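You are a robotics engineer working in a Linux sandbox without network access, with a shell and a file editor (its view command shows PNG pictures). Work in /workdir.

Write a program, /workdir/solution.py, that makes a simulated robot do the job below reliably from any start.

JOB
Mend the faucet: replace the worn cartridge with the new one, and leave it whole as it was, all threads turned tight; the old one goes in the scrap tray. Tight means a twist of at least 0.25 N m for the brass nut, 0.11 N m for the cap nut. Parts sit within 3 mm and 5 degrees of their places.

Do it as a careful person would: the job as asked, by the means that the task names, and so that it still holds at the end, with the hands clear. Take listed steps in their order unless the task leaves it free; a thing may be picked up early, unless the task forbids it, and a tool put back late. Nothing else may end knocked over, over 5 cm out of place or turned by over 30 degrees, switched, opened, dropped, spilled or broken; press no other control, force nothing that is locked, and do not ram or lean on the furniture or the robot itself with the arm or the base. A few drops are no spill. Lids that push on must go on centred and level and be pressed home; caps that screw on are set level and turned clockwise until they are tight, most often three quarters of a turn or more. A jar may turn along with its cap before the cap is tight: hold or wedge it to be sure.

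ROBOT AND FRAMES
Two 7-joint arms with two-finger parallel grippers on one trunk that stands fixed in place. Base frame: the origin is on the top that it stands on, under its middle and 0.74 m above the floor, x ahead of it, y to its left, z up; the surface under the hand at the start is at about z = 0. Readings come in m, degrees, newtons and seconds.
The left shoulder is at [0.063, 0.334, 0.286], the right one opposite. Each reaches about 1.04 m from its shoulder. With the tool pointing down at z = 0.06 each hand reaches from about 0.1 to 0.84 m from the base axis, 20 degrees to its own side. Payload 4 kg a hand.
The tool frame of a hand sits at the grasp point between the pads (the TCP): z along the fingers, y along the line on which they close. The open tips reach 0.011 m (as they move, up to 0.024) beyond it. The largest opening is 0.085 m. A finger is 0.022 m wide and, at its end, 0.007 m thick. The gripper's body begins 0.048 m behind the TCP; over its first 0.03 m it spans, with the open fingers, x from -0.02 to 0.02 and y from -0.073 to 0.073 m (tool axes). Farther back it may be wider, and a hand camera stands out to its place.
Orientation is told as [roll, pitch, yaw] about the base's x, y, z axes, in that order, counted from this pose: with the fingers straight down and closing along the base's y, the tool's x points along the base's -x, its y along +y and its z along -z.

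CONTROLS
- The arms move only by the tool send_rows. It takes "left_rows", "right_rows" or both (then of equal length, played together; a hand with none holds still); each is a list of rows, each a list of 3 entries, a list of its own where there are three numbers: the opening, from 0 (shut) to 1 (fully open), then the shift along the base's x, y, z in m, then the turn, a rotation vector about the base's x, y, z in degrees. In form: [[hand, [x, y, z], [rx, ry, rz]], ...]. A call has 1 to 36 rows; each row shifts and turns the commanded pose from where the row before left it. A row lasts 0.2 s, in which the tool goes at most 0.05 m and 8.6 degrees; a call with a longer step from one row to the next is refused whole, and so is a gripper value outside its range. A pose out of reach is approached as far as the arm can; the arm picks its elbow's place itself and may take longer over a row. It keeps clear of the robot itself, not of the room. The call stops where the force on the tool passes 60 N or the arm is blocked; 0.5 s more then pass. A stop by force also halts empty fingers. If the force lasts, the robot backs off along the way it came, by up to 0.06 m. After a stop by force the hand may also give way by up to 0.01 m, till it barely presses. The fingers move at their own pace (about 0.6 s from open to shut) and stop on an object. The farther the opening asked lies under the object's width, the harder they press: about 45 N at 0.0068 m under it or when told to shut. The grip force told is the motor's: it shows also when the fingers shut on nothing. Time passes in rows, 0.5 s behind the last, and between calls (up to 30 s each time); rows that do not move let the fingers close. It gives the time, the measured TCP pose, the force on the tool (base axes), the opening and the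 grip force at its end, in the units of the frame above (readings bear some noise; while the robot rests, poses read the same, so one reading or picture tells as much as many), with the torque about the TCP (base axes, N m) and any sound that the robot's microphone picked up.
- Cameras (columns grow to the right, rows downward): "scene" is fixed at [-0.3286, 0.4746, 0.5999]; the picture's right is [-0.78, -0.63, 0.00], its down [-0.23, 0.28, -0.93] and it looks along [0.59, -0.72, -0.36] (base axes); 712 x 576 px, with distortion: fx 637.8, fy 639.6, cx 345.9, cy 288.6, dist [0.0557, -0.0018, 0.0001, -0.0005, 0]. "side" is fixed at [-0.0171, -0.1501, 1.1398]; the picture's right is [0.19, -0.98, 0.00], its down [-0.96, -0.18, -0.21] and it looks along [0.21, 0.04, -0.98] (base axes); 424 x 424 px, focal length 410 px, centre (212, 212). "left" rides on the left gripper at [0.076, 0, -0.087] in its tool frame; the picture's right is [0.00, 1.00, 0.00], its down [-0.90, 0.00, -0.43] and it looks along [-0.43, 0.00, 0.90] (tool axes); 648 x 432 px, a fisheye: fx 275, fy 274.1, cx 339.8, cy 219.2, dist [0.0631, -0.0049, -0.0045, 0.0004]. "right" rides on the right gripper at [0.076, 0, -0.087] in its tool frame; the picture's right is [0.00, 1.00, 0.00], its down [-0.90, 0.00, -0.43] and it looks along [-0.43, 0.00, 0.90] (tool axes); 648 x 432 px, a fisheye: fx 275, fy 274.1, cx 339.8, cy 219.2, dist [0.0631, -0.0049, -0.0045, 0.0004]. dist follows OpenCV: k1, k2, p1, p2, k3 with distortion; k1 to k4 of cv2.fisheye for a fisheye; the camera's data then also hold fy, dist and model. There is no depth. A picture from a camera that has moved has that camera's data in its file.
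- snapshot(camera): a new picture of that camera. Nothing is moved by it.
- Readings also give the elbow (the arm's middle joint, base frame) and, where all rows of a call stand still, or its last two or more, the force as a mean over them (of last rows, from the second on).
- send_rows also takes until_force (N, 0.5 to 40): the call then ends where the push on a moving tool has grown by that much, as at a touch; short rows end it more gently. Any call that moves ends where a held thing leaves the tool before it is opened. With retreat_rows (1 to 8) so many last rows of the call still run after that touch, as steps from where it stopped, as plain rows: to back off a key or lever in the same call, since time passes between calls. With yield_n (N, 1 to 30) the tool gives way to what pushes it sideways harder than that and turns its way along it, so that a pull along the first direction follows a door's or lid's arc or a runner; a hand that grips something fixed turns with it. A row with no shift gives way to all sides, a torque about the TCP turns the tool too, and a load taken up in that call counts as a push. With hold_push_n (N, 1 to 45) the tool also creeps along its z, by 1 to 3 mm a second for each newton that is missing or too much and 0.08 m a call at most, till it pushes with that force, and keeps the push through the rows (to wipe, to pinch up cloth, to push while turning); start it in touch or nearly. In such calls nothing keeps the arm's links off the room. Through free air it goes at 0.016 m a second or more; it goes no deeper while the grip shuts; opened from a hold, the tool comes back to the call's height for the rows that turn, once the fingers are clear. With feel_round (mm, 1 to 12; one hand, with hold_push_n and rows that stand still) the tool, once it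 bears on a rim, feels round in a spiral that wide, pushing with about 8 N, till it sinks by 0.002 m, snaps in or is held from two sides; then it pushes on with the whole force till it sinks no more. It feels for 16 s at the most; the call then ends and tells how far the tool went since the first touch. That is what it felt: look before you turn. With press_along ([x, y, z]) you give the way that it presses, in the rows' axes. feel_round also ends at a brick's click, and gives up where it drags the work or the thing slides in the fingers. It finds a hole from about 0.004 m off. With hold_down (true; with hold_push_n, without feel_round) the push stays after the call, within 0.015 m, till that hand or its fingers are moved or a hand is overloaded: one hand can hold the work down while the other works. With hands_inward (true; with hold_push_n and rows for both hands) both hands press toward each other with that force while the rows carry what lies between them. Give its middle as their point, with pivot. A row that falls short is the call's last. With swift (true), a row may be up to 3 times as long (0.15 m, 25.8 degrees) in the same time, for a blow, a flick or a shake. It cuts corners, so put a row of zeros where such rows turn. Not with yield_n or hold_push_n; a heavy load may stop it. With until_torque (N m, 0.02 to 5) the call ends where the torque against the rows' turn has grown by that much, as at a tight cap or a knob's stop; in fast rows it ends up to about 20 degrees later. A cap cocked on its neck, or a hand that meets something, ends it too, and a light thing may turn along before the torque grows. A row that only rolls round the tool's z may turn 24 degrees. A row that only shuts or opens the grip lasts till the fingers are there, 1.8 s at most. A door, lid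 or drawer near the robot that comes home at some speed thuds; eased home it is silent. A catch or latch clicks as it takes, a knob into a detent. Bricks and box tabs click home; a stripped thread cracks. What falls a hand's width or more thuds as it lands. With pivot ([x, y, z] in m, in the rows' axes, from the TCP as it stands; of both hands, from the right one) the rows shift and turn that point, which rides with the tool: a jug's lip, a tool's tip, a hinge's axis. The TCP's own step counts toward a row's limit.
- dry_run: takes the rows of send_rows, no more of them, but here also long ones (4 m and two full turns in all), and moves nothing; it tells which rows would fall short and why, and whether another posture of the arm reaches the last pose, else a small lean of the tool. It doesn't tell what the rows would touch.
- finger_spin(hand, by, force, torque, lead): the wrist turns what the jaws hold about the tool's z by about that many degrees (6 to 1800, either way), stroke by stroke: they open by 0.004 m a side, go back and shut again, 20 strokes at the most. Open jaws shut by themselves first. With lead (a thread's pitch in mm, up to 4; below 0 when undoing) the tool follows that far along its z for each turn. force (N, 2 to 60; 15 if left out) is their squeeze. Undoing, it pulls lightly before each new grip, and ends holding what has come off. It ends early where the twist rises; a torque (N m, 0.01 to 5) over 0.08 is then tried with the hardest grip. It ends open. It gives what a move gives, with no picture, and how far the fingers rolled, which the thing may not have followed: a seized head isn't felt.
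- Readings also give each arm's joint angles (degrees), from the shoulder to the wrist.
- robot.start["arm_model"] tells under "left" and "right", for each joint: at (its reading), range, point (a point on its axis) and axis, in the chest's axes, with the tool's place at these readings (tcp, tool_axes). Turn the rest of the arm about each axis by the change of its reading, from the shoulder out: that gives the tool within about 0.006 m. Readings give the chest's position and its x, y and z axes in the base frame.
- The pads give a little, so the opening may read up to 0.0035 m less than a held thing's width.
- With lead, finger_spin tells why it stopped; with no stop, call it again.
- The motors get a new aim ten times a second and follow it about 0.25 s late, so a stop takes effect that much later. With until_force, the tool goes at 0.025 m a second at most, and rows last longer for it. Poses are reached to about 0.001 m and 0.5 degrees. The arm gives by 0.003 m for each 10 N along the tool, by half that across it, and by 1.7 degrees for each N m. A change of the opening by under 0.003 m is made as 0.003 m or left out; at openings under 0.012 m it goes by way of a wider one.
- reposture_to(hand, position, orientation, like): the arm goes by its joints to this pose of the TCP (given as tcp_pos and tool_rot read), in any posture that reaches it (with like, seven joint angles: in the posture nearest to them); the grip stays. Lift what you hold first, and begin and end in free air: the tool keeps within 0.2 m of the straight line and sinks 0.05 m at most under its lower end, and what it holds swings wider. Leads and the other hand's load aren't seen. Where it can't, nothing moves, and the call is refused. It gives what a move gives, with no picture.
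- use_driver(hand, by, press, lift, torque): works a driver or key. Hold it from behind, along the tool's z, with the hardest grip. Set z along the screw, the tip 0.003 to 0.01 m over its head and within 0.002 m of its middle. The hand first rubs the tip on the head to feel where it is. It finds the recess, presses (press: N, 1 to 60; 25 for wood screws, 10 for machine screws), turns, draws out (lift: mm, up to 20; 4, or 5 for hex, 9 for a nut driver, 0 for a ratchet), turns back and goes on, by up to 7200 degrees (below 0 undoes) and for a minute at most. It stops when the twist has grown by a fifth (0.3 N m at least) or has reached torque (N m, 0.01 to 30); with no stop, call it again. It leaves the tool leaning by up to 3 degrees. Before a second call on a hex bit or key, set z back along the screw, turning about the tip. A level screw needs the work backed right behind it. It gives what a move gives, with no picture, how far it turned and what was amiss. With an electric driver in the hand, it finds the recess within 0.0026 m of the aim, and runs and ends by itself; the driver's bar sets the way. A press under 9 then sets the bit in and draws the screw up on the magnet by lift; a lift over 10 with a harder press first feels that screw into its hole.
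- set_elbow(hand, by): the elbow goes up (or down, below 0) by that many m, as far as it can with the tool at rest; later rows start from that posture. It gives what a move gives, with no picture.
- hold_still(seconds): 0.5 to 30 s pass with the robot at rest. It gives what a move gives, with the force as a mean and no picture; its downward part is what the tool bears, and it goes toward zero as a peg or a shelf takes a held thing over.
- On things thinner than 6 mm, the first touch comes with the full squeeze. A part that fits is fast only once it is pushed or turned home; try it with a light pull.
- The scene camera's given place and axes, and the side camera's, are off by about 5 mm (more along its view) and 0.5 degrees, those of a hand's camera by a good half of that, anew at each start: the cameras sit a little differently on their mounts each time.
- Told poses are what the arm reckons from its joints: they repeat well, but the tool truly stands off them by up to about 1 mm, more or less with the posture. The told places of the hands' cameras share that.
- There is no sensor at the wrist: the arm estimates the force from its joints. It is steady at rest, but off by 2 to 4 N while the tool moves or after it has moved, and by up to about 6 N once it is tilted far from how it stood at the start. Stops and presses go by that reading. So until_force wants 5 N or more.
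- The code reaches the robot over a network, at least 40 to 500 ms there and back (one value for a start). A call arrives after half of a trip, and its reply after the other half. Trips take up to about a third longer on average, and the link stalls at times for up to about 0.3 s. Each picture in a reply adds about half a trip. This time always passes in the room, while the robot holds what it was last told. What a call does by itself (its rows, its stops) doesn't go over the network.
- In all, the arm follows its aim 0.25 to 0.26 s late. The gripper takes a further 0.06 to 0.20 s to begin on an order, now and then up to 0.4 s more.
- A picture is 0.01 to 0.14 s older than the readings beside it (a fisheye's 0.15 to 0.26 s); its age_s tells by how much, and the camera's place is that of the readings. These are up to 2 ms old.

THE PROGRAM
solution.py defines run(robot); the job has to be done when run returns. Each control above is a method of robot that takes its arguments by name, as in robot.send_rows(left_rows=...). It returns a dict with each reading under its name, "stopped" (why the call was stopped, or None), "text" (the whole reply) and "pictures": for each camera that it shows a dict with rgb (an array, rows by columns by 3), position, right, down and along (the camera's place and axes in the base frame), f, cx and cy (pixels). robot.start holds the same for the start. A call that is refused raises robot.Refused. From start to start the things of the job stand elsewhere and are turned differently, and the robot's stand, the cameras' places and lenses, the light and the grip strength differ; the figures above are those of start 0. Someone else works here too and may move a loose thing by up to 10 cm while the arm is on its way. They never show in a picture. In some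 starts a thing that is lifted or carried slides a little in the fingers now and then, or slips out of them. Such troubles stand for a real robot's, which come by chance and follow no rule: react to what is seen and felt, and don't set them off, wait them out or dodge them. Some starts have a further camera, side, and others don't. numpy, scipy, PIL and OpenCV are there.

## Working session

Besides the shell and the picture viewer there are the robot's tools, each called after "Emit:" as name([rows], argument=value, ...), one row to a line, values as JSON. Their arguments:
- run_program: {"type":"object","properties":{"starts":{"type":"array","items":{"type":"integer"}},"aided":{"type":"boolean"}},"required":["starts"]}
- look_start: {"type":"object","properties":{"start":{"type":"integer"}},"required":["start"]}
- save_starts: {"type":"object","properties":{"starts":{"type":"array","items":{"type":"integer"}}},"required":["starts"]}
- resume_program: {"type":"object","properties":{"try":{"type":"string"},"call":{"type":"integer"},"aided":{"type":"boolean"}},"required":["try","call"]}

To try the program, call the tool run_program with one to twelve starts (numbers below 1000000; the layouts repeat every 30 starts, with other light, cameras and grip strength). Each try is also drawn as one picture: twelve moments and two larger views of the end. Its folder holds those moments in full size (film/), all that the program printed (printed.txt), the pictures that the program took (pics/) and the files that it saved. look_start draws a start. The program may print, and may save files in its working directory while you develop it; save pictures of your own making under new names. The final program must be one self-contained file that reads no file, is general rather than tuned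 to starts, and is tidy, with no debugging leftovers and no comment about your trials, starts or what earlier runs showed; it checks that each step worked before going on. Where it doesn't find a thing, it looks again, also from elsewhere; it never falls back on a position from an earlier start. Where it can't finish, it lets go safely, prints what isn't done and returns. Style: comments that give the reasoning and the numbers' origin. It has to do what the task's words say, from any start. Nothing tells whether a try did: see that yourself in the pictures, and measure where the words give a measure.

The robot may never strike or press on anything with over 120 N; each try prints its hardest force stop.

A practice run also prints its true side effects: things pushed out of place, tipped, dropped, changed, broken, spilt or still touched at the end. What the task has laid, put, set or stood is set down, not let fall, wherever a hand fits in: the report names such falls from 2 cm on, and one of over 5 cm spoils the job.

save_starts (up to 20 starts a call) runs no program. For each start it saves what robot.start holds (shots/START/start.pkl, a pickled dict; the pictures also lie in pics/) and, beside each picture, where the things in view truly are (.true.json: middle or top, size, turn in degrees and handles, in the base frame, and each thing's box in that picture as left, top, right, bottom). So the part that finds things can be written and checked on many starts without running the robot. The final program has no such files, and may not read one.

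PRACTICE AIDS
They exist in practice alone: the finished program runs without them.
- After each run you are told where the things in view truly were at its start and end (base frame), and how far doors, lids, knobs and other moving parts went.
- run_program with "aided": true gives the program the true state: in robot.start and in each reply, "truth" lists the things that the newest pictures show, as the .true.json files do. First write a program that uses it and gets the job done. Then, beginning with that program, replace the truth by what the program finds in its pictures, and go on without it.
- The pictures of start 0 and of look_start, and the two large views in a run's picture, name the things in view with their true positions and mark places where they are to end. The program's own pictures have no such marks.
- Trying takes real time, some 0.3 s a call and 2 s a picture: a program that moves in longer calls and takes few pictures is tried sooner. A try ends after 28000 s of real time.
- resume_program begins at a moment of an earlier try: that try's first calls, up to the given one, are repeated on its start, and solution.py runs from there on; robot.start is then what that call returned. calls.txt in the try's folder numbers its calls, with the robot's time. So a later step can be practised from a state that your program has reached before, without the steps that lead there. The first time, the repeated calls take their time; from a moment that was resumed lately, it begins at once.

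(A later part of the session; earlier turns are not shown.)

```bash
cd /workdir; cat src/35*.py src/40*.py
```

```text
# ---------------------------------------------------------------------------
# Finding things
# ---------------------------------------------------------------------------

def bench_points(cell, z=0.0):
    """All that the arm can reach of the bench, and a little more."""
    return grid((0.45, 0.66), cell) + [0.35, -0.1, z]


def peak(scores, points):
    """The highest score and its point."""
    return scores.max(), points.reshape(-1, 3)[scores.argmax()]


def find_faucet(views):
    """The faucet's likeliest frame, to about 5 mm, and a score: 0.15 or more for the faucet, half that for anything else.

    It is where four dark dots lie like the slab's screws, with bare bench all
    round them and something black at the height of the cap.
    """
    cell = 0.002
    points = grid((0.3, 0.5), cell) + [0.32, -0.05, 0]

    def at(image, offset):
        return cv2.warpAffine(image, np.float32([[1, 0, -offset[0] / cell], [0, 1, -offset[1] / cell]]),
                              image.shape[::-1])

    dots, cap, bare = (np.zeros(points.shape[:2], np.float32) for _ in range(3))
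    for view in views:
        level = points + SLAB_TOP * UP
        grey = cv2.GaussianBlur(sampled(view.rgb.mean(-1), view.project(level)) + 5, (0, 0), 0.8)
        around = np.sort([at(grey, offset) for offset in circle(0.009, 12)], 0)[1]
        darker = np.clip(1 - grey / (around + 1), 0, 0.4) * view.shows(level)
        dots += ndimage.gaussian_filter(ndimage.maximum_filter(darker, 4), 1) / len(views)
        dark = ndimage.minimum_filter(view.tinted(black, points + 0.2 * UP), 5)
        cap += ndimage.maximum_filter(dark, 7) / len(views)
        bare = np.maximum(bare, sampled(view.bare, view.project(points)) * view.shows(points))
    margin = [[0.04 + 0.15 * x, 0.11 * y, 0] for x in (-1, 0, 1) for y in (-1, 0, 1) if x or y]
    found = []
    for yaw in range(0, 360, 2):
        turn = turned(yaw * UP)
        screws = np.mean([np.sqrt(at(dots, turn @ screw)) for screw in SCREWS], 0) ** 2
        free = np.mean([at(bare, turn @ spot) for spot in margin], 0)
        found.append((*peak(screws * np.sqrt(cap) * free * (1 - bare), points), turn))
    score, position, turn = max(found, key=lambda entry: entry[0])
    return frame(position, turn), score


def calibrate(views, faucet):
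    """Sets the views' camera mount right and returns the faucet's exact frame, or None.

    The views go round the faucet. A wrong mount makes screws and cap wander
    with the hand; with the right one they stand still.
    """
    mount, marks = views[0].mount, []
    for view in views:
        slab, _ = max((sought(view, SLAB, moved(faucet, [0, 0, 0, 0, 0, yaw]), 0.016) for yaw in range(-4, 5)),
                      key=lambda entry: entry[1])
        cap, _ = sought(view, SEATED_CAP, shifted(faucet, CAP.seat * UP), 0.016)
        marks.append(view.project(np.vstack([placed(slab, SCREWS), placed(cap, CAP.height * UP)])))
    spread = np.array([0.003, 0.003, 0.005, 0.5, 0.5, 0.5, 0.01, 0.01, 3])

    def slab_frame(numbers):
        return moved(faucet, [numbers[6], numbers[7], 0, 0, 0, numbers[8]])

    def misses(numbers):
        points = placed(slab_frame(numbers), np.vstack([SCREWS, (CAP.seat + CAP.height) * UP]))
        pixels = [view.remounted(numbers[:6]).project(points) for view in views]
        return np.r_[np.subtract(pixels, marks).ravel(), numbers / spread]

    numbers = least_squares(misses, np.zeros(9), x_scale=spread, loss="cauchy", f_scale=1.5).x
    mount[:], faucet = moved(mount, numbers[:6]), slab_frame(numbers)

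    # The arm's idea of upright is a little off, so the top gets a place of its own: that is where the work is.
    def top_frame(numbers):
        return slab_frame(numbers) @ frame([numbers[9], numbers[10], 0])

    def scene(numbers):
        top = top_frame(numbers)
        return [(view.remounted(numbers[:6]), shape, pose) for view in views for shape, pose in (
            (SLAB, slab_frame(numbers)), (SEATED_CAP, shifted(top, CAP.seat * UP)),
            (CAPPED_LEVER, shifted(top, LEVER.seat * UP)))]

    numbers, shares = align(scene, [*spread, 0.001, 0.001], (3, 2, 1.5, 1.5))
    mount[:] = moved(mount, numbers[:6])
    return top_frame(numbers) if np.reshape(shares, (-1, 3)).mean(0).min() > 0.3 else None


def find_tray(views):
    """The frame of the red rectangle of the tray's size, or None."""
    cell = 0.004
    points = bench_points(cell, TRAY_RIM)
    red = np.sum([view.tinted(bright_red, points) for view in views], 0)
    shown = np.sum([view.shows(points) for view in views], 0)
    share = (red / np.maximum(shown, min(len(views), 2))).astype(np.float32)
    found = []
    for yaw in range(0, 180, 6):
        outside = (np.abs(grid((0.11, 0.11), cell) @ turned(yaw * UP))[..., :2] - TRAY_HALF).max(-1)
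        pattern = ((outside < 0) - 0.5 * ((outside > 0.008) & (outside < 0.03))) / (outside < 0).sum()
        found.append((*peak(cv2.filter2D(share, -1, pattern), points), turned(yaw * UP)))
    score, position, turn = max(found, key=lambda entry: entry[0])
    return at_height(frame(position, turn), 0) if score > 0.3 else None


def find_blue(views):
    """Roughly where the new cartridge's blue body stands, or None."""
    points = bench_points(0.004, 0.025)
    blue = np.sum([view.tinted(bright_blue, points) for view in views], 0) / len(views)
    score, position = peak(ndimage.gaussian_filter(blue, 2), points)
    return at_height(frame(position), 0) if score > 0.15 else None


def settled(views, part, pose):
    """Refines a rough pose of a part that rests on something level; also gives the share of its edges found."""
    middle = placed(pose, np.mean(part.balls, 0)[:3])

    def posed(numbers):
        return shifted(spun(pose, numbers[2], middle), [numbers[0], numbers[1], 0])

    numbers, shares = align(lambda n: [(view, part.shape, posed(n)) for view in views], (0.003, 0.003, 3), (4, 2.5, 1.5, 1.5))
    return posed(numbers), np.mean(shares)


def turns_of(part, pose, step):
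    """The pose turned about the vertical in steps that move no point of the part by more than a length."""
    if part is not LEVER and abs(pose[2, 2]) > 0.99:
        return [pose]
    balls = carried(pose, part.balls)
    middle = balls.mean(0)[:3]
    extent = max(np.linalg.norm(ball[:2] - middle[:2]) + ball[3] for ball in balls)
    return [spun(pose, angle, middle) for angle in np.arange(0, 360, np.degrees(step / extent))]


def guesses(view, part, lie, points):
    """The three likeliest rough poses of a part that lies in that way on one of the points, which are of one level."""
    centre = points.mean(0)
    pose = part.resting(lie)
    pose = shifted(pose, centre - placed(pose, np.mean(part.balls, 0)[:3]) * [1, 1, 0])
    found = []
    for turn in turns_of(part, pose, 4 * view.pixel_at(centre)):
        bulk = carried(turn, part.balls)[:, :3] + (points - centre)[:, None]
        shifts = (points - centre)[view.is_bare(bulk).mean(1) < 0.3]
        found += zip(matches(view, part.shape, turn, shifts, COARSE), shifts, [turn] * len(shifts))
    best = []
    for _, shift, turn in sorted(found, key=lambda entry: -entry[0])[:2000]:
        pose = shifted(turn, shift)
        if len(best) < 3 and all(level_distance(pose, other) > 0.008 or pose[:3, 2] @ other[:3, 2] < 0 for other in best):
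            best.append(pose)
    return best


def find_loose(views, part, points):
    """Where on the points (of one level) a part may be: poses in any of its lies, with their shares."""
    view = views[0]
    body = points[:, None] + circle(part.width / 3, 8) + 0.015 * UP
    points = points[view.shows(body).all(1) & (view.tinted(part.tint, body) & ~view.is_bare(body)).mean(1).__gt__(0.3)]
    return [settled(views, part, sought(view, part.shape, pose, 0.004)[0])
            for lie in part.lies * bool(len(points)) for pose in guesses(view, part, lie, points)]


def find_near(view, part, place, within):
    """The pose of a part that lies as it did at a place, within that distance of it, and its share."""
    return settled([view], part, sought(view, part.shape, place, within)[0])


def find_on_faucet(view, part, faucet):
    """The likeliest pose of a part on the faucet's axis, home or caught higher up, and its share."""
    home = shifted(faucet, part.seat * UP)
    rises = np.arange(0, part.snag - part.seat, 0.001)[:, None] * UP
    turns = [spun(home, angle, home[:3, 3]) for angle in np.arange(0, 360, 1.5 if part is LEVER else 360)]
    fits = np.array([matches(view, part.shape, turn, rises) for turn in turns])
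    turn, rise = np.unravel_index(fits.argmax(), fits.shape)
    pose, share = settled([view], part, shifted(turns[turn], rises[rise]))
    return pose, share * (level_distance(pose, home) < 0.003)


def find_in_hand(view, part, held):
    """The part's likeliest pose in the tool's frame, and its share; held is where it was thought to be.

    The pads centre it and keep it square to them, but it can slide and turn between them.
    """
    pinch = placed(held, part.pinch * UP)

    def posed(numbers):
        slide, drop, swing, spin = numbers
        swung = frame([pinch[0] + slide, 0, pinch[2] + drop], turned([0, swing, 0])) @ frame(-pinch)
        return swung @ held @ frame(rotation=turned(spin * UP))

    found = []
    for drop, swing in ((0, 0), (0.003, 0), (-0.003, 0), (0.006, 0), (0, 5), (0, -5)):
        start = np.array([0, drop, swing, 0])
        numbers, (share,) = align(lambda n: [(view, part.shape, view.tool @ posed(start + n))],
                                  (0.001, 0.003, 4, 3), (6, 4, 2.5, 1.5, 1.5))
        found.append((share - 0.03 * bool(drop or swing), posed(start + numbers)))
    share, pose = max(found, key=lambda entry: entry[0])
    return pose, share


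# ---------------------------------------------------------------------------
# Room on the bench
# ---------------------------------------------------------------------------

def hand_balls(gap):
    """(x, y, z, radius) of balls that stand for the gripper, its camera and the wrist, in the tool's frame."""
    tip = tip_reach(gap)
    half = [(0, gap / 2 + 0.002, tip - 0.009, 0.011), (0, gap / 2 + 0.01, tip - 0.035, 0.017),
            (0, gap / 5 + 0.036, -0.045, 0.022), (0.055, 0.03, -0.155, 0.022)]
    middle = [(0, 0, -0.085, 0.042), (0, 0, -0.13, 0.046), (0, 0, -0.19, 0.05), (0, 0, -0.25, 0.05),
              (0.083, 0, -0.102, 0.026), (0.055, 0, -0.11, 0.02), (-0.035, 0, -0.115, 0.025)]
    return np.vstack([half, np.multiply(half, [1, -1, 1, 1]), middle])


def carried(pose, balls):
    balls = np.asarray(balls, float)
    return np.c_[placed(pose, balls[:, :3]), balls[:, 3]]


def block(pose, top, radius=0.0, half=(0.0, 0.0)):
    """Something that stands on the bench: a rectangle round a level pose, with a rounded margin, up to top."""
    return (*pose[:2, 3], *pose[:2, 0], *half, radius, top)


def distances(blocks, points):
    """From each of the blocks to each of the points."""
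    x, y, cos, sin, half_x, half_y, radius, top = np.reshape(blocks, (-1, 8)).T[:, :, None]
    x, y = points[:, 0] - x, points[:, 1] - y
    beside = np.hypot(np.maximum(np.abs(x * cos + y * sin) - half_x, 0),
                      np.maximum(np.abs(y * cos - x * sin) - half_y, 0))
    return np.hypot(np.maximum(beside - radius, 0), np.maximum(points[:, 2] - top, 0))


# The pole between the arms and its foot.
MAST = block(frame([-0.01, 0, 0]), 2.0, 0.045, (0.055, 0))


class Bench:
    """Where the job's things are, and where there is room between them.

    Whatever was never seen to be bare bench and is none of the job's things is
    taken to be as tall as the tallest thing there, the leaflet.
    """

    CELL, TALL, MARGIN = 0.005, 0.27, 0.025

    def __init__(self, faucet, obstacles):
        self.faucet, self.tray = faucet, None
        self.places = {part: self.home(part) for part in (CAP, LEVER, DOME, NUT, WORN)}
        self.obstacles = obstacles
        self.cells = bench_points(self.CELL)
        self.shown, self.bare = np.zeros((2, *self.cells.shape[:2]))
        self.known = np.zeros(self.cells.shape[:2], bool)
        self.to_strange = np.zeros(self.cells.shape[:2])

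    def home(self, part):
        return shifted(self.faucet, part.seat * UP)

    def on_faucet(self, pose):
        return level_distance(pose, self.faucet) < 0.01

    def on_slab(self, points):
        return (np.abs(placed(np.linalg.inv(self.faucet), points)[..., :2] - [0.04, 0]) < (0.11, 0.07)).all(-1)

    def in_tray(self, points, margin=0.0):
        return (np.abs(placed(np.linalg.inv(self.tray), points)[..., :2]) < np.subtract(TRAY_HALF, margin)).all(-1)

    def blocks(self, without=None, at_faucet=False):
        """The known things but for one part; the faucet itself is left out for work on it."""
        blocks = [MAST, *self.obstacles]
        if not at_faucet:
            blocks += [block(self.faucet @ frame([0.04, 0, 0]), SLAB_TOP, half=(0.11, 0.07)),
                       block(self.faucet, 0.142, 0.029),
                       block(self.faucet @ frame([0.075, 0, 0]), 0.13, 0.014, (0.075, 0))]  # the spout
        if self.tray is not None:
            x, y = TRAY_HALF
            for side in (-1, 1):
                blocks += [block(self.tray @ frame([side * x, 0, 0]), TRAY_RIM, half=(0, y)),
                           block(self.tray @ frame([0, side * y, 0]), TRAY_RIM, half=(x, 0))]
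        for part, place in self.places.items():
            if part is not without and not (at_faucet and self.on_faucet(place)):
                blocks += [block(frame(ball[:3]), ball[2] + ball[3], ball[3]) for ball in carried(place, part.balls)]
        return blocks

    def note(self, *views):
        """Takes in what the views show of the bare bench."""
        for view in views:
            shown = view.shows(self.cells)
            self.shown += shown
            self.bare += shown & (sampled(view.bare, view.project(self.cells)) > 0.5)
        cells = self.cells.reshape(-1, 3)
        known = distances(self.blocks(), cells).min(0) < self.MARGIN  # with their shadows
        if self.tray is not None:
            known |= self.in_tray(cells)
        self.known |= known.reshape(self.known.shape)
        strange = (self.bare < np.maximum(2, 0.2 * self.shown)) & ~self.known
        strange = ndimage.binary_opening(strange, np.ones((4, 4)))  # specks under 2 cm are stains and shadows
        self.to_strange = self.CELL * (ndimage.distance_transform_edt(~strange)
                                       - ndimage.distance_transform_edt(strange))

    def from_strange(self, points):
        """How far the points are from anything strange; below 0 within it."""
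        beside = sampled(self.to_strange, (points[:, :2] - self.cells[0, 0, :2]) / self.CELL)
        above = points[:, 2] - self.TALL
        return np.hypot(np.maximum(beside, 0), np.maximum(above, 0)) + np.minimum(np.maximum(beside, above), 0)

    def crowding(self, blocks, hand, load=np.empty((0, 4))):
        """A cost that grows as balls come within the margin of things; 1 or more where the hand meets a known one."""
        balls = np.vstack([hand, load])
        gaps = np.vstack([distances(blocks, balls), self.from_strange(balls).clip(0)]) - balls[:, 3]
        cost = (np.maximum(self.MARGIN - gaps.min(1), 0) ** 2).sum() / self.MARGIN
        return cost + (gaps[:-1, :len(hand)].min() < -0.004)  # the balls are a little fatter than the hand

    def free_spot(self, part, shoulder):
        """A place for a part, near the faucet and far from all else.

        It lies 0.33 to 0.55 m from the shoulder and short of the mast, where the
        hand can still come straight down on a part that has been moved by 0.1 m.
        """
        points = self.cells[::2, ::2].reshape(-1, 3)
        x, y, _ = (points - shoulder).T
        points = points[(np.abs(np.hypot(x, y) - 0.44) < 0.11) & (np.abs(bearing((x, y))) < 68)]
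        blocks, strange = np.array(self.blocks(part)), self.from_strange(points)
        apart = distances(blocks, points)
        from_any = np.minimum(apart.min(0), strange) * ~self.in_tray(points)
        from_tall = np.minimum(apart[blocks[:, -1] > 0.045].min(0), strange)
        way = np.linalg.norm(points - self.faucet[:3, 3], axis=1)
        return frame(peak(np.minimum(from_tall, 0.14) + 1.5 * np.minimum(from_any, 0.08) - 0.15 * way, points)[1])
```

```bash
cd /workdir; cat src/50*.py
```

```text
# ---------------------------------------------------------------------------
# The job
# ---------------------------------------------------------------------------

TRAVEL = 0.245  # at this height of the TCP, fingers and load pass over the faucet, ...
OVERHEAD = 0.36  # ... at this one over the leaflet too
LOOKOUT = 0.33  # empty fingers pass over everything
STROKE = 286.0  # the wrist's roll, with 30 degrees to spare at each end


def all_round(pose):
    return [pose @ frame(rotation=turned(yaw * UP)) for yaw in range(0, 360, 15)]


def alike(part, pose):
    """The poses of a part that look the same: all but the lever are round."""
    return [pose] if part is LEVER else all_round(pose)


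class Job:
    def __init__(self, robot):
        self.robot = robot
        self.arm, self.idle_arm = Arm(robot, "right"), Arm(robot, "left")
        self.eye = Eye(self.arm)
        self.bench = None
        self.part = self.held = None  # what was last gripped, and its pose in the tool's frame
        self.undone = set()  # the nuts that have been off their threads

    # ----- Getting about -----

    def cost(self, pose, blocks, gap, load=np.empty((0, 4))):
        """How awkward a pose of the tool is; 1 or more if the arm can't take it."""
        posture = self.arm.posture(pose)
        hand = carried(pose, hand_balls(gap))
        if posture is None or distances(MAST, np.linspace(*posture[1], 6)).min() < 0.055:  # the forearm's radius
            return 1.0
        if (hand[:, 2] - hand[:, 3]).min() < -0.003:
            return 1.0
        return self.bench.crowding(blocks, hand, carried(pose, load))

    def easiest(self, part, places, held):
        """The least cost, and the tool's pose for it, of having the part in hand at one of the places."""
        arm, inverse = self.arm, np.linalg.inv(held)
        blocks = self.bench.blocks(part, self.bench.on_faucet(places[0]))
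        load, roll_now = carried(held, part.balls), arm.roll_of(arm.aim)
        best = (1.0, None)
        for pose in (place @ inverse for place in places):
            roll = arm.roll_of(pose)
            if (-90 if part.pitch else -150) <= roll <= 150:  # a nut needs room for its first turn
                cost = 0.0003 * angle_between(pose[:3, 2], -UP) + 0.00001 * abs(roll - roll_now)
                if cost < best[0]:
                    cost += self.cost(pose, blocks, part.width + 0.022, load)
                if cost < best[0] and self.cost(at_height(pose, TRAVEL), blocks, part.width + 0.022) < 1:
                    best = (cost, pose)
        return best

    def travel(self, goal):
        """Rises, crosses the bench and stops above the goal, at the height for travel."""
        arm = self.arm
        arm.rise(TRAVEL, step=0.03)
        arm.keep_elbow_up()
        part = self.part if arm.holding else None
        blocks = self.bench.blocks(part, at_faucet=True)
        load = carried(self.held, part.balls) if part else np.empty((0, 4))

        def in_front(pose):  # of the arms' columns and the mast
            return shifted(pose, [max(0.26 - pose[0, 3], 0), 0, 0])

        def cost(route):
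            rows = [pose for a, b in zip([arm.aim] + route, route) for pose in arm.path(a, b)]
            return 0.001 * len(route) + sum(self.cost(pose, blocks, arm.gap, load) + 0.0002 for pose in rows)

        end = at_height(goal, max(goal[2, 3], TRAVEL))
        routes = [[end], [in_front(arm.aim), in_front(end), end]]
        routes += [[at_height(pose, OVERHEAD) for pose in [arm.aim] + route] + [end] for route in routes]
        for pose in min(routes, key=cost):
            if not np.allclose(pose, arm.aim, atol=0.002):
                arm.move(pose)

    # ----- Looking -----

    def lookouts(self):
        """Rounds of poses from which the camera sees the whole bench, each round from another side."""
        sides = (-0.45, -0.15, 0.12) if self.arm.aim[1, 3] < -0.15 else (0.12, -0.15, -0.45)
        return [[tool_pose([0.33, y, LOOKOUT], 180) for y in sides],
                [self.arm.rolled([0.3, y - 0.05, LOOKOUT], 90) for y in sides[::-1]],
                [self.arm.rolled([0.42, y - 0.05, LOOKOUT], -90) for y in sides]]

    def look_from(self, pose):
        self.arm.move(pose)
        return self.eye.look()

    def make_ready(self):
        """Puts the left hand out of the way and the right elbow up."""
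        for arm, position in ((self.idle_arm, [0.3, 0.44, 0.45]), (self.arm, [0.33, self.arm.aim[1, 3], 0.4])):
            arm.nudge(np.clip(0.4 - arm.aim[2, 3], 0, Arm.STEP))  # a change of posture can dip by 0.05 m
            goal = arm.rolled(position, 0)
            try:
                arm.unfold(goal)
            except self.robot.Refused:
                arm.move(goal)

    def survey(self):
        """Finds faucet, tray and new cartridge, and calibrates the camera on the faucet."""
        arm, views, faucet = self.arm, [], None
        self.make_ready()
        for poses in self.lookouts():
            arm.rise(LOOKOUT)
            views += [self.look_from(pose) for pose in poses]
            if faucet is None:
                faucet = self.measure_faucet(views)
            tray, blue = find_tray(views), find_blue(views)
            if not any(found is None for found in (faucet, tray, blue)):
                break
        else:
            raise Trouble("the faucet, the tray or the new cartridge was not found")
        self.bench = Bench(faucet, [block(frame(arm.shoulder), 0.6, 0.05),
                                    block(frame(self.idle_arm.shoulder), 2.0, 0.06),
                                    block(self.idle_arm.aim, 2.0, 0.08)])
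        self.bench.tray, self.bench.places[NEW] = tray, blue
        self.bench.note(*views)

    def measure_faucet(self, views):
        """The faucet's exact frame, or None; the views that this takes are added to the list."""
        guess, _ = find_faucet(views)
        views.append(self.look_from(self.arm.rolled(at_height(guess, LOOKOUT)[:3, 3], 60)))
        faucet, score = find_faucet(views)
        if score < 0.08 or level_distance(faucet, guess) > 0.03:
            return None
        for z, roll in ((0.235, 135), (0.235, 45), (0.235, -45), (0.235, -135), (LOOKOUT, -120)):
            views.append(self.look_from(self.arm.rolled(at_height(faucet, z)[:3, 3], roll)))
        return calibrate(views[-6:], faucet)

    def sight(self, view, part, near, within, refuted=()):
        """Where the view shows a loose part within that distance of a pose, or None."""
        bench = self.bench
        others = [place for other, place in bench.places.items() if other is not part]
        taken = [block(pose, 1.0) for pose in (bench.faucet, *others, *refuted)]
        found = []
        for level in (0.0, SLAB_TOP):
            def is_free(points):
                return ((bench.from_strange(points) > -0.03) & (distances(taken, points).min(0) > 0.02)
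                        & (bench.on_slab(points) == (level > 0)))

            found.append(find_standing(view, part, at_height(near, level)[:3, 3], within, is_free))
        pose, share = max(found, key=lambda entry: entry[1])
        # In shares of its edges a part scores 0.45 to 0.9, less from afar; the look from close by decides.
        return pose if share > (0.45 if within < 0.05 else 0.35) else None

    def seen_on_faucet(self, part):
        """Where on the faucet a part is, or None."""
        self.travel(self.grasp_at(part, self.bench.home(part)))
        pose, share = find_on_faucet(self.eye.look(), part, self.bench.faucet)
        return pose if share > 0.55 else None  # the rings of what lies under it score up to 0.5

    def search(self, part, last):
        """Looks for a part that is not where it should be, first near where it last was, then all over the bench."""
        arm, bench, refuted = self.arm, self.bench, []
        arm.set_gap(WIDEST)
        if level_distance(last, bench.faucet) < 0.05:
            place = self.seen_on_faucet(part)
            if place is not None:
                return place
        nearby = [self.lookout_over(last, roll) for roll in (0, 90)]
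        for lookout in nearby + sum(self.lookouts(), []):
            self.travel(lookout)
            place = self.sight(self.eye.look(), part, lookout, 0.3, refuted)
            if place is not None:
                self.travel(self.lookout_over(place, arm.roll_of(arm.aim), TRAVEL))
                confirmed = self.sight(self.eye.look(), part, place, 0.03)
                if confirmed is not None:
                    return confirmed
                refuted.append(place)
        if level_distance(last, bench.faucet) < 0.05:  # chrome on chrome is hard to see; the grip will tell
            return shifted(bench.home(part), part.rest * UP)
        raise Trouble("it is nowhere to be seen")

    def lookout_over(self, place, roll, z=LOOKOUT):
        """A pose above a place, or as near to that as the upright hand can go."""
        offset = (place[:3, 3] - self.arm.shoulder) * [1, 1, 0]
        x, y, _ = self.arm.shoulder + offset * np.clip(np.linalg.norm(offset), 0.24, 0.58) / np.linalg.norm(offset)
        return self.arm.rolled([max(x, 0.18), y, z], roll)

    # ----- Taking hold -----

    def grasp_at(self, part, place, roll=0.0):
        """The upright pose for a part on the faucet; the camera stands over the lever's handle."""
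        if part is LEVER:
            return place @ part.grasp(180)
        return self.arm.rolled(placed(place, part.grasp(0)[:3, 3]), roll)

    def plan(self, part, places, targets):
        """The tool's pose, and the part's in its frame, for the easiest way from one of the places to a target.

        If no one grasp serves at both ends, it is the easiest at the places.
        """
        best = (2.0, None, None)
        for tilt in sorted(range(-32, 33, 8), key=abs):
            for yaw in (180, 0) if part is LEVER else (0,):
                held = np.linalg.inv(part.grasp(yaw, tilt))
                cost, grasp = self.easiest(part, places, held)
                if grasp is not None and cost < best[0]:
                    cost += self.easiest(part, targets, held)[0] + 0.002 * (part is LEVER and yaw == 0)
                    best = min(best, (cost, grasp, held), key=lambda entry: entry[0])
        if best[1] is None:
            raise Trouble("the hand can't get at it")
        return best[1:]

    def close_on(self, part, grasp, held):
        """Comes down round the part from just above it and grips it."""
        if self.arm.lower(grasp, force=10, step=0.005) and self.arm.pose[2, 3] > grasp[2, 3] + 0.002:
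            raise Lost("the fingers came down on something")
        self.arm.grip(part.width)
        self.part, self.held = part, held

    def hover(self, part, place, grasp):
        """The grasp's pose, raised till the fingertips clear the part."""
        top = max(z + radius for _, _, z, radius in carried(place, part.balls))
        return at_height(grasp, top + 0.01 + tip_reach(0))

    def take(self, part, targets):
        """Takes a part from wherever it is, in a grasp that suits the targets."""
        arm, bench = self.arm, self.bench
        for _ in range(5):
            place = bench.places[part]
            if bench.on_faucet(place):
                return self.take_off(part, targets)
            grasp, held = self.plan(part, alike(part, place), targets)
            arm.gap = min(part.width + 0.02, WIDEST)
            self.travel(grasp)
            view = self.eye.look()
            seen = self.sight(view, part, place, 0.12)
            bench.places[part] = self.search(part, place) if seen is None else seen
            if seen is None or level_distance(seen, place) > 0.02:
                continue
            bench.note(view)
            grasp, held = self.plan(part, alike(part, seen), targets)
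            self.travel(grasp)
            arm.move(self.hover(part, seen, grasp), step=0.03)
            near = self.sight(self.eye.look(), part, seen, 0.02)
            if near is None or level_distance(near, seen) > 0.008:
                continue  # it was moved meanwhile
            bench.places[part] = near
            grasp = near @ np.linalg.inv(seen) @ grasp
            arm.move(self.hover(part, near, grasp))
            return self.close_on(part, grasp, held)
        raise Trouble("it does not stay where it was seen")

    def take_off(self, part, targets):
        """Unscrews or pulls a part off the faucet."""
        arm, place = self.arm, self.bench.places[part]
        if part in (WORN, NEW):
            grasp, held = self.plan(part, all_round(place), targets)
        else:
            grasp = self.grasp_at(part, place, -STROKE / 2 if part.pitch else 0.0)
            held = np.linalg.inv(grasp) @ place
        arm.gap = part.width + 0.02
        self.travel(grasp)
        self.close_on(part, grasp, held)
        if part.pitch:
            self.unscrew(part)
        arm.move(shifted(arm.aim, 0.02 * UP), step=0.004)  # a push fit lets go at up to 40 N, 13 mm of the arm's give

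    # ----- Threads -----

    def regrip(self, part, undone, roll, squeeze=0.014):
        """Lets go of a nut that is so many degrees from its seat, rolls the wrist and takes hold again."""
        place = shifted(self.bench.home(part), part.pitch * np.clip(undone, 0, THREAD) / 360 * UP)
        grasp = self.grasp_at(part, place, roll)
        self.arm.set_gap(part.width + 0.012)
        self.arm.move(grasp)
        self.arm.keep_elbow_up()
        self.arm.grip(part.width, squeeze)
        self.held = np.linalg.inv(grasp) @ place

    def comes_off(self):
        """Pulls lightly, with the 18 N of 6 mm of the arm's give; tells whether the part followed."""
        z = self.arm.pose[2, 3]
        for _ in range(2):
            self.arm.nudge(0.003)
            if self.arm.pose[2, 3] > z + 0.002:
                return True
        self.arm.nudge(-0.006)
        return False

    def unscrew(self, part):
        for stroke in range(1, 9):
            self.arm.twist(STROKE, self.bench.faucet[:3, 3], part.pitch * STROKE / 360)
            if (stroke * STROKE > THREAD or part in self.undone) and self.comes_off():
                self.undone.add(part)
                return
            self.regrip(part, stroke * STROKE, -STROKE / 2)
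        raise Trouble("it does not come off its thread")

    def screw_on(self, part):
        """Turns a nut that rests on its thread till it is tight.

        The arm's torque reading wanders by 0.1 N m, too much to stop on. So
        the last of the thread goes in small steps, and the readings beyond the
        seat are held against those before it. The pads slip at 0.3 N m on the cap and 0.9 on the brass nut,
        which is over the twist needed and spares the thread.
        """
        arm, axis = self.arm, self.bench.faucet[:3, 3]
        # The grip grows to its full force over 6.8 mm, once the pads have given by 2 mm. This asks for 40 N.
        squeeze = 0.002 + 0.0068 * 40 / max(arm.read("grasp_force"), 20)
        arm.nudge(-0.001)
        done, twists = 45.0, []
        arm.twist(-done, axis, -part.pitch * done / 360)  # once it bites, the hand may let go and stand upright
        while done < THREAD + 450:
            self.regrip(part, THREAD - done, STROKE / 2, squeeze)
            left = STROKE
            while left > 10:
                angle = min(left, max(THREAD - 75 - done, 15))
                arm.twist(-angle, axis, -part.pitch * angle / 360 * (done < THREAD))
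                done, left = done + angle, left - angle
                if done >= THREAD - 75:
                    twists.append(arm.read("torque")[2])
                if done >= THREAD + 45 and np.mean(twists[-4:]) - np.mean(twists[:4]) > max(part.tight, 0.2):
                    return
        raise Trouble("it does not get tight")

    # ----- Setting down -----

    def carry(self, targets):
        """Takes the part in hand to above the easiest target; returns the tool's pose that sets it there."""
        part = self.part
        _, goal = self.easiest(part, targets, self.held)
        if goal is None:
            raise Trouble("it can't be set there as it is held")
        target = goal @ self.held
        self.travel(goal)
        held, share = find_in_hand(self.eye.look(), part, self.held)
        if share > 0.35:  # else the touch has to do
            self.held = held
        return target @ np.linalg.inv(self.held)

    def put_down(self, goal):
        """Sets the part in hand on the bench or in the tray, lets go and sees that it stands."""
        arm, part = self.arm, self.part
        arm.move(shifted(goal, 0.04 * UP), step=0.03)  # over anything flat that was put there meanwhile
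        arm.lower(shifted(goal, -0.006 * UP), step=0.004)
        if arm.pose[2, 3] > goal[2, 3] + 0.01:
            self.bench.obstacles.append(block(frame((goal @ self.held)[:3, 3]), 0.04, 0.02))
            raise Trouble("something is in its way")
        place = self.bench.places[part] = goal @ self.held
        arm.set_gap(part.width + 0.02)
        arm.move(self.hover(part, place, goal), step=0.02)
        seen = self.sight(self.eye.look(), part, place, 0.02)
        if seen is not None:
            self.bench.places[part] = seen

    def spots(self, part):
        return all_round(self.bench.free_spot(part, self.arm.shoulder))

    def tray_spots(self):
        offsets = [(0, 0), (0.03, 0.022), (0.03, -0.022), (-0.03, 0.022), (-0.03, -0.022)]
        return [pose for x, y in offsets for pose in all_round(self.bench.tray @ frame([x, y, TRAY_FLOOR]))]

    def tray_has_moved(self):
        """Looks for the tray anew, from here or else from elsewhere."""
        views, before = [self.eye.look()], self.bench.tray
        for lookout in [None] + sum(self.lookouts(), []):
            if lookout is not None:
                self.travel(at_height(lookout, OVERHEAD))
                views.append(self.eye.look())
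            tray = find_tray(views)
            if tray is not None:
                self.bench.tray = tray
                return len(views) > 1 or level_distance(tray, before) > 0.012
        raise Trouble("the tray is nowhere to be seen")

    def set_on(self, part):
        """Lowers the part in hand on to the faucet till it rests where it is pressed or turned home."""
        arm, home = self.arm, self.bench.home(part)
        for _ in range(3):
            goal = self.carry(alike(part, home))
            resting = goal[2, 3] + part.rest
            arm.move(shifted(goal, (part.snag + 0.006 - part.seat) * UP), step=0.02)
            arm.sounds.clear()
            for _ in range(3):
                arm.lower(shifted(at_height(arm.aim, goal[2, 3]), -0.004 * UP), step=0.004)
                if arm.pose[2, 3] < resting + 0.002:
                    return
                arm.feel()
                if arm.pose[2, 3] < resting + 0.003:
                    return
        arm.rise(TRAVEL, step=0.01)
        raise Trouble("it does not go on")

    def lever_turn(self):
        """By how many degrees the lever on the faucet is turned from its place."""
        home = self.bench.home(LEVER)
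        pose, share = find_on_faucet(self.eye.look(), LEVER, self.bench.faucet)
        if share < 0.35:
            raise Lost("the lever is not to be seen on the faucet")
        return wrapped(bearing(pose[:, 0]) - bearing(home[:, 0]))

    def press_home(self, part):
        """Lets go of lever or dome and presses on its top with the fingertips till it snaps in."""
        arm, place = self.arm, shifted(self.bench.home(part), part.rest * UP)
        grasp = self.grasp_at(part, place, arm.roll_of(arm.aim))
        touch = at_height(grasp, place[2, 3] + part.height + tip_reach(part.press_gap))
        above = shifted(touch, 0.008 * UP)
        for _ in range(3):
            arm.set_gap(part.width + 0.016)
            arm.rise(above[2, 3], step=0.02)
            arm.move(above)
            turn = self.lever_turn() if part is LEVER else 0.0
            if abs(turn) < 2:
                break
            self.close_on(part, grasp, np.linalg.inv(grasp) @ place)
            arm.twist(-turn, place[:3, 3])
        arm.set_gap(part.press_gap)
        arm.lower(shifted(touch, -0.004 * UP))
        for _ in range(9):  # 9 N a step; push fits take up to 45 N and the arm stops at 60
            if any("snap" in sound for sound in arm.sounds) or arm.push > 50:
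                break
            arm.nudge(-0.003 if arm.push < 40 else -0.0015)
        arm.move(above, step=0.01)
        if not any("snap" in sound for sound in arm.sounds):
            raise Trouble("it did not snap in")
        if part is LEVER and abs(self.lever_turn()) > 3.5:
            raise Trouble("it points the wrong way")

    # ----- The steps -----

    def remove(self, part):
        if self.bench.on_faucet(self.bench.places[part]):
            self.take(part, self.spots(part))
            self.put_down(self.carry(self.spots(part)))

    def scrap(self, part):
        bench = self.bench
        while not bench.in_tray(carried(bench.places[part], part.balls)[:, :3], 0.005).all():
            self.take(part, self.tray_spots())
            goal = self.carry(self.tray_spots())
            while self.tray_has_moved():
                goal = self.carry(self.tray_spots())
            self.put_down(goal)
            self.arm.rise(TRAVEL)
            self.tray_has_moved()

    def fit(self, part):
        arm, home = self.arm, self.bench.home(part)
        self.take(part, alike(part, home))
        self.set_on(part)
        self.bench.places[part] = home
        if part.pitch:
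            self.screw_on(part)
        elif part.press_gap:
            self.press_home(part)
        arm.set_gap(part.width + 0.016)
        arm.rise(TRAVEL, step=0.03)

    def let_go(self):
        """Empties the hand: a part in the air is set down on the bench, one on the faucet stays there."""
        arm = self.arm
        if arm.holding:
            place = self.bench.places[self.part] = arm.pose @ self.held
            if not (self.bench.on_faucet(place) and place[2, 3] < self.part.seat + self.part.rest + 0.004):
                self.put_down(self.carry(self.spots(self.part)))
        arm.set_gap(arm.read("opening") + 0.02)
        arm.rise(TRAVEL, step=0.02)

    def persist(self, step, part):
        """Does a step; after a mishap it finds the part again and starts the step anew."""
        mishap = lost_at = None
        for _ in range(6):
            try:
                if mishap:
                    self.let_go()
                if lost_at is not None:
                    self.bench.places[part], lost_at = self.search(part, lost_at), None
                return step(part)
            except Trouble as trouble:
                print(f"{part.name}: {trouble}")
                mishap = trouble
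                if isinstance(trouble, Lost):
                    lost_at = self.arm.pose
        raise mishap


def run(robot):
    job = Job(robot)
    steps = [("take off", job.remove, part) for part in (CAP, LEVER, DOME, NUT)]
    steps += [("scrap", job.scrap, WORN)]
    steps += [("fit", job.fit, part) for part in (NEW, NUT, DOME, LEVER, CAP)]
    try:
        job.survey()
        while steps:
            job.persist(*steps[0][1:])
            steps.pop(0)
        print("The faucet is mended.")
    except (Trouble, robot.Refused) as trouble:
        print(f"Gave up: {trouble}. Not done: " + ", ".join(f"{verb} the {part.name}" for verb, _, part in steps) + ".")
    try:
        job.let_go()
        job.arm.rise(LOOKOUT)
    except (Trouble, robot.Refused) as trouble:
        print(f"The hand could not be cleared: {trouble}.")
```

```bash
cd /workdir; cat bak/src_014/*.py > solution.py; python -m py_compile solution.py && wc -l solution.py; grep -n "open(\|pickle\|truth" solution.py; cat dev/tail.py; cat dev/drop.py
```

```text
1455 solution.py


# ======== debug tail ========
import pickle, time, traceback, builtins, os
LOG=open('log.txt','w'); SHOTS=[]; TRUTH={}; NOTES=[]; DEPTH=[0]; CUR=[None]
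TN={CAP:'cap nut',LEVER:'faucet lever',DOME:'trim dome',NUT:'brass nut',WORN:'worn cartridge',NEW:'new cartridge'}
def log(*a): builtins.print(' '*DEPTH[0]+' '.join(map(str,a)),file=LOG,flush=True)
def print(*a): log('PRINT',*a); NOTES.append(' '.join(map(str,a))[:110])
def mm(v): return np.round(np.asarray(v)*1000,1).tolist()
def tr(r):
    for t in r.get('truth') or []: TRUTH[t['name']]=t
def tstr(part):
    t=TRUTH.get(TN[part]); return '' if not t else 'TRUE %s yaw %s tilt %s z %s'%(t['centre'][:2],t['yaw'],t['tilt'],t['foot_top_z'])
def pstr(p): return None if p is None else '%s yaw %.1f tilt %.1f'%(mm(p[:3,3]),bearing(p[:,0]),angle_between(p[:3,2],UP))
_n=Arm._note
def _note(s,r):
    h=s.side; e=(np.array(r[h+'_tcp_pos'])-s.aim[:3,3]); tr(r)
    st=(r['stopped'] or '').replace('the force on the tool changed by as much as was asked','TOUCH').split('; the commanded')[0].replace('stopped in row ','r').replace(' (right hand)','')
    log('t',r['t'],mm(r[h+'_tcp_pos']),'e',mm(e),r[h+'_tool_rot'],'F',r[h+'_wrist_force'],'Tz',r[h+'_torque'][2],'op',r[h+'_opening'],'g',r[h+'_grasp_force'],'j',np.round(r[h+'_joint angles']).astype(int).tolist(),st,*[l for l in r['text'].splitlines() if 'heard' in l or 'short' in l])
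    return _n(s,r)
Arm._note=_note
_snap=None
_look=Eye.look
def look(s):
    v=_look(s); p=v.lens
    SHOTS.append(dict(pic=dict(p,rgb=cv2.imencode('.png',p['rgb'])[1]),tool=v.tool,gap=v.gap,mount=v.mount,truth=list(TRUTH.values()),part=CUR[0] and CUR[0].name,t=s.arm.reply['t']))
    log('SHOT',len(SHOTS)-1); return v
Eye.look=look
def wrap(owner,name,after=None):
    f=owner[name] if isinstance(owner,dict) else getattr(owner,name)
    def g(*a,**k):
        parts=[x for x in a if isinstance(x,Part)]
        if parts: CUR[0]=parts[0]
        if not after: log(name.upper(),*[p.name for p in parts])
        DEPTH[0]+=1; t0=time.time()
        try: r=f(*a,**k)
        finally: DEPTH[0]-=1
        if after: log(name,*after(r,*a),'(%.1fs)'%(time.time()-t0))
        return r
    if isinstance(owner,dict): owner[name]=g
    else: setattr(owner,name,g)
for n in 'survey search take take_off unscrew screw_on carry put_down set_on press_home remove scrap fit let_go close_on'.split(): wrap(Job,n)
wrap(Arm,'feel')
G=globals()
wrap(G,'find_faucet',lambda r,*a:(pstr(r[0]),'score %.2f'%r[1],tstr(CAP)))
wrap(G,'calibrate',lambda r,*a:(pstr(r),tstr(CAP)))
wrap(G,'find_tray',lambda r,*a:(pstr(r),[TRUTH.get('scrap tray',{}).get(k) for k in ('centre','yaw')]))
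wrap(G,'find_blue',lambda r,*a:(pstr(r),tstr(NEW)))
wrap(G,'find_on_faucet',lambda r,v,p,*a:(p.name,pstr(r[0]),'share %.2f'%r[1],tstr(p)))
wrap(G,'find_in_hand',lambda r,v,p,h:(p.name,'d',mm(placed(r[0],p.pinch*UP)-placed(h,p.pinch*UP)),np.round(turn_between(h,r[0]),1).tolist(),'share %.2f'%r[1],pstr(v.tool@r[0]),tstr(p)))
wrap(G,'find_standing',lambda r,v,p,*a:(p.name,pstr(r[0]),'share %.2f'%r[1],tstr(p) if r[0] is not None else ''))
wrap(Job,'plan',lambda r,s,p,*a:(p.name,'tilt %.0f roll %.0f'%(angle_between(r[0][:3,2],-UP),s.arm.roll_of(r[0]))))
JOBS=[]; _init=Job.__init__
def init(s,robot): _init(s,robot); JOBS.append(s)
Job.__init__=init
class Spy:
    def __init__(s,r): s._r=r
    def __getattr__(s,n): return getattr(s._r,n)
    def snapshot(s,**k):
        r=s._r.snapshot(**k); tr(r); return r
_run=run
def run(robot):
    t0=time.time(); tr(robot.start)
    try: _run(Spy(robot))
    except Exception as e: log(traceback.format_exc()); NOTES.append('CRASH '+repr(e))
    j=JOBS[0]; pickle.dump(SHOTS,open('shots.pkl','wb'))
    if j.bench: cv2.imwrite('map.png',np.clip(j.bench.to_strange*2000+60*(j.bench.to_strange>0),0,255).astype(np.uint8))
    for p in TN: log('END',p.name,tstr(p))
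    builtins.print('t=%.0f wall=%.0f'%(j.arm.reply['t'],time.time()-t0),' | '.join(NOTES))

# ======== drop experiment ========
def true_place(part):
    t=TRUTH[TN[part]]; return frame([t['centre'][0],t['centre'][1],0])
def _run(robot):
    job=Job(robot); job.survey(); arm=job.arm
    rng=np.random.default_rng(int(abs(job.bench.tray[0,3])*1e6))
    for part in (CAP,LEVER,DOME,NUT,WORN,NEW):
        for rep in range(2):
            try:
                job.take(part,job.spots(part)); goal=job.carry(job.spots(part))
                a=rng.uniform(0,360); d=turned(a*UP)[:,0]*0.03
                mode=rng.integers(2)
                if mode==0:
                    arm.move(shifted(arm.aim,-2.5*d)); step=d
                else:
                    arm.move(at_height(arm.aim,rng.uniform(0.15,0.245))); step=-0.02*UP
                z0=arm.aim[2,3]; xy=(goal@job.held)[:2,3]
                g=arm.gap/WIDEST; o=(part.width+0.006)/WIDEST
                rows=[[g,step.tolist(),[0,0,0]]]+[[o,step.tolist(),[0,0,0]]]*2
                if mode==0: rows+=[[o,step.tolist(),[0,0,0]]]*2
                r=robot.send_rows(right_rows=rows); arm.holding=None; arm.gap=o*WIDEST; arm._note(r); arm.aim=arm.pose
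                arm._note(robot.hold_still(seconds=2)); heard=r['text'].count('thud')
                arm.gap=WIDEST
                TRUTH.pop(TN[part],None)
                job.travel(job.lookout_over(frame([*xy,0]),arm.roll_of(arm.aim))); job.eye.look()
                if TN[part] not in TRUTH:
                    NOTES.append('%s GONE'%part.name[:3]); job.bench.places[part]=frame([2,2,0]); break
                p=true_place(part); job.bench.places[part]=p; t=TRUTH[TN[part]]
                log('DROP',part.name,mode,round(z0,2),t)
                NOTES.append('%s m%d z%.2f d%.0f tilt %s z%.3f'%(part.name[:3],mode,z0,1e3*np.linalg.norm(p[:2,3]-xy),t['tilt'],t['centre'][2]))
                if t['tilt']>15 or t['foot_top_z'][0]>0.002:
                    for roll in (0,100):
                        job.travel(job.lookout_over(p,roll,TRAVEL)); job.eye.look(); log('FALLEN',part.name,len(SHOTS)-1)
                    job.bench.obstacles.append(block(p,0.05,0.05))
                    break
                job.bench.places[part]=job.search(part,p)
            except Trouble as e:
                NOTES.append('%s TROUBLE %s'%(part.name[:3],e))
                try: job.let_go()
                except Trouble: pass
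                break
```

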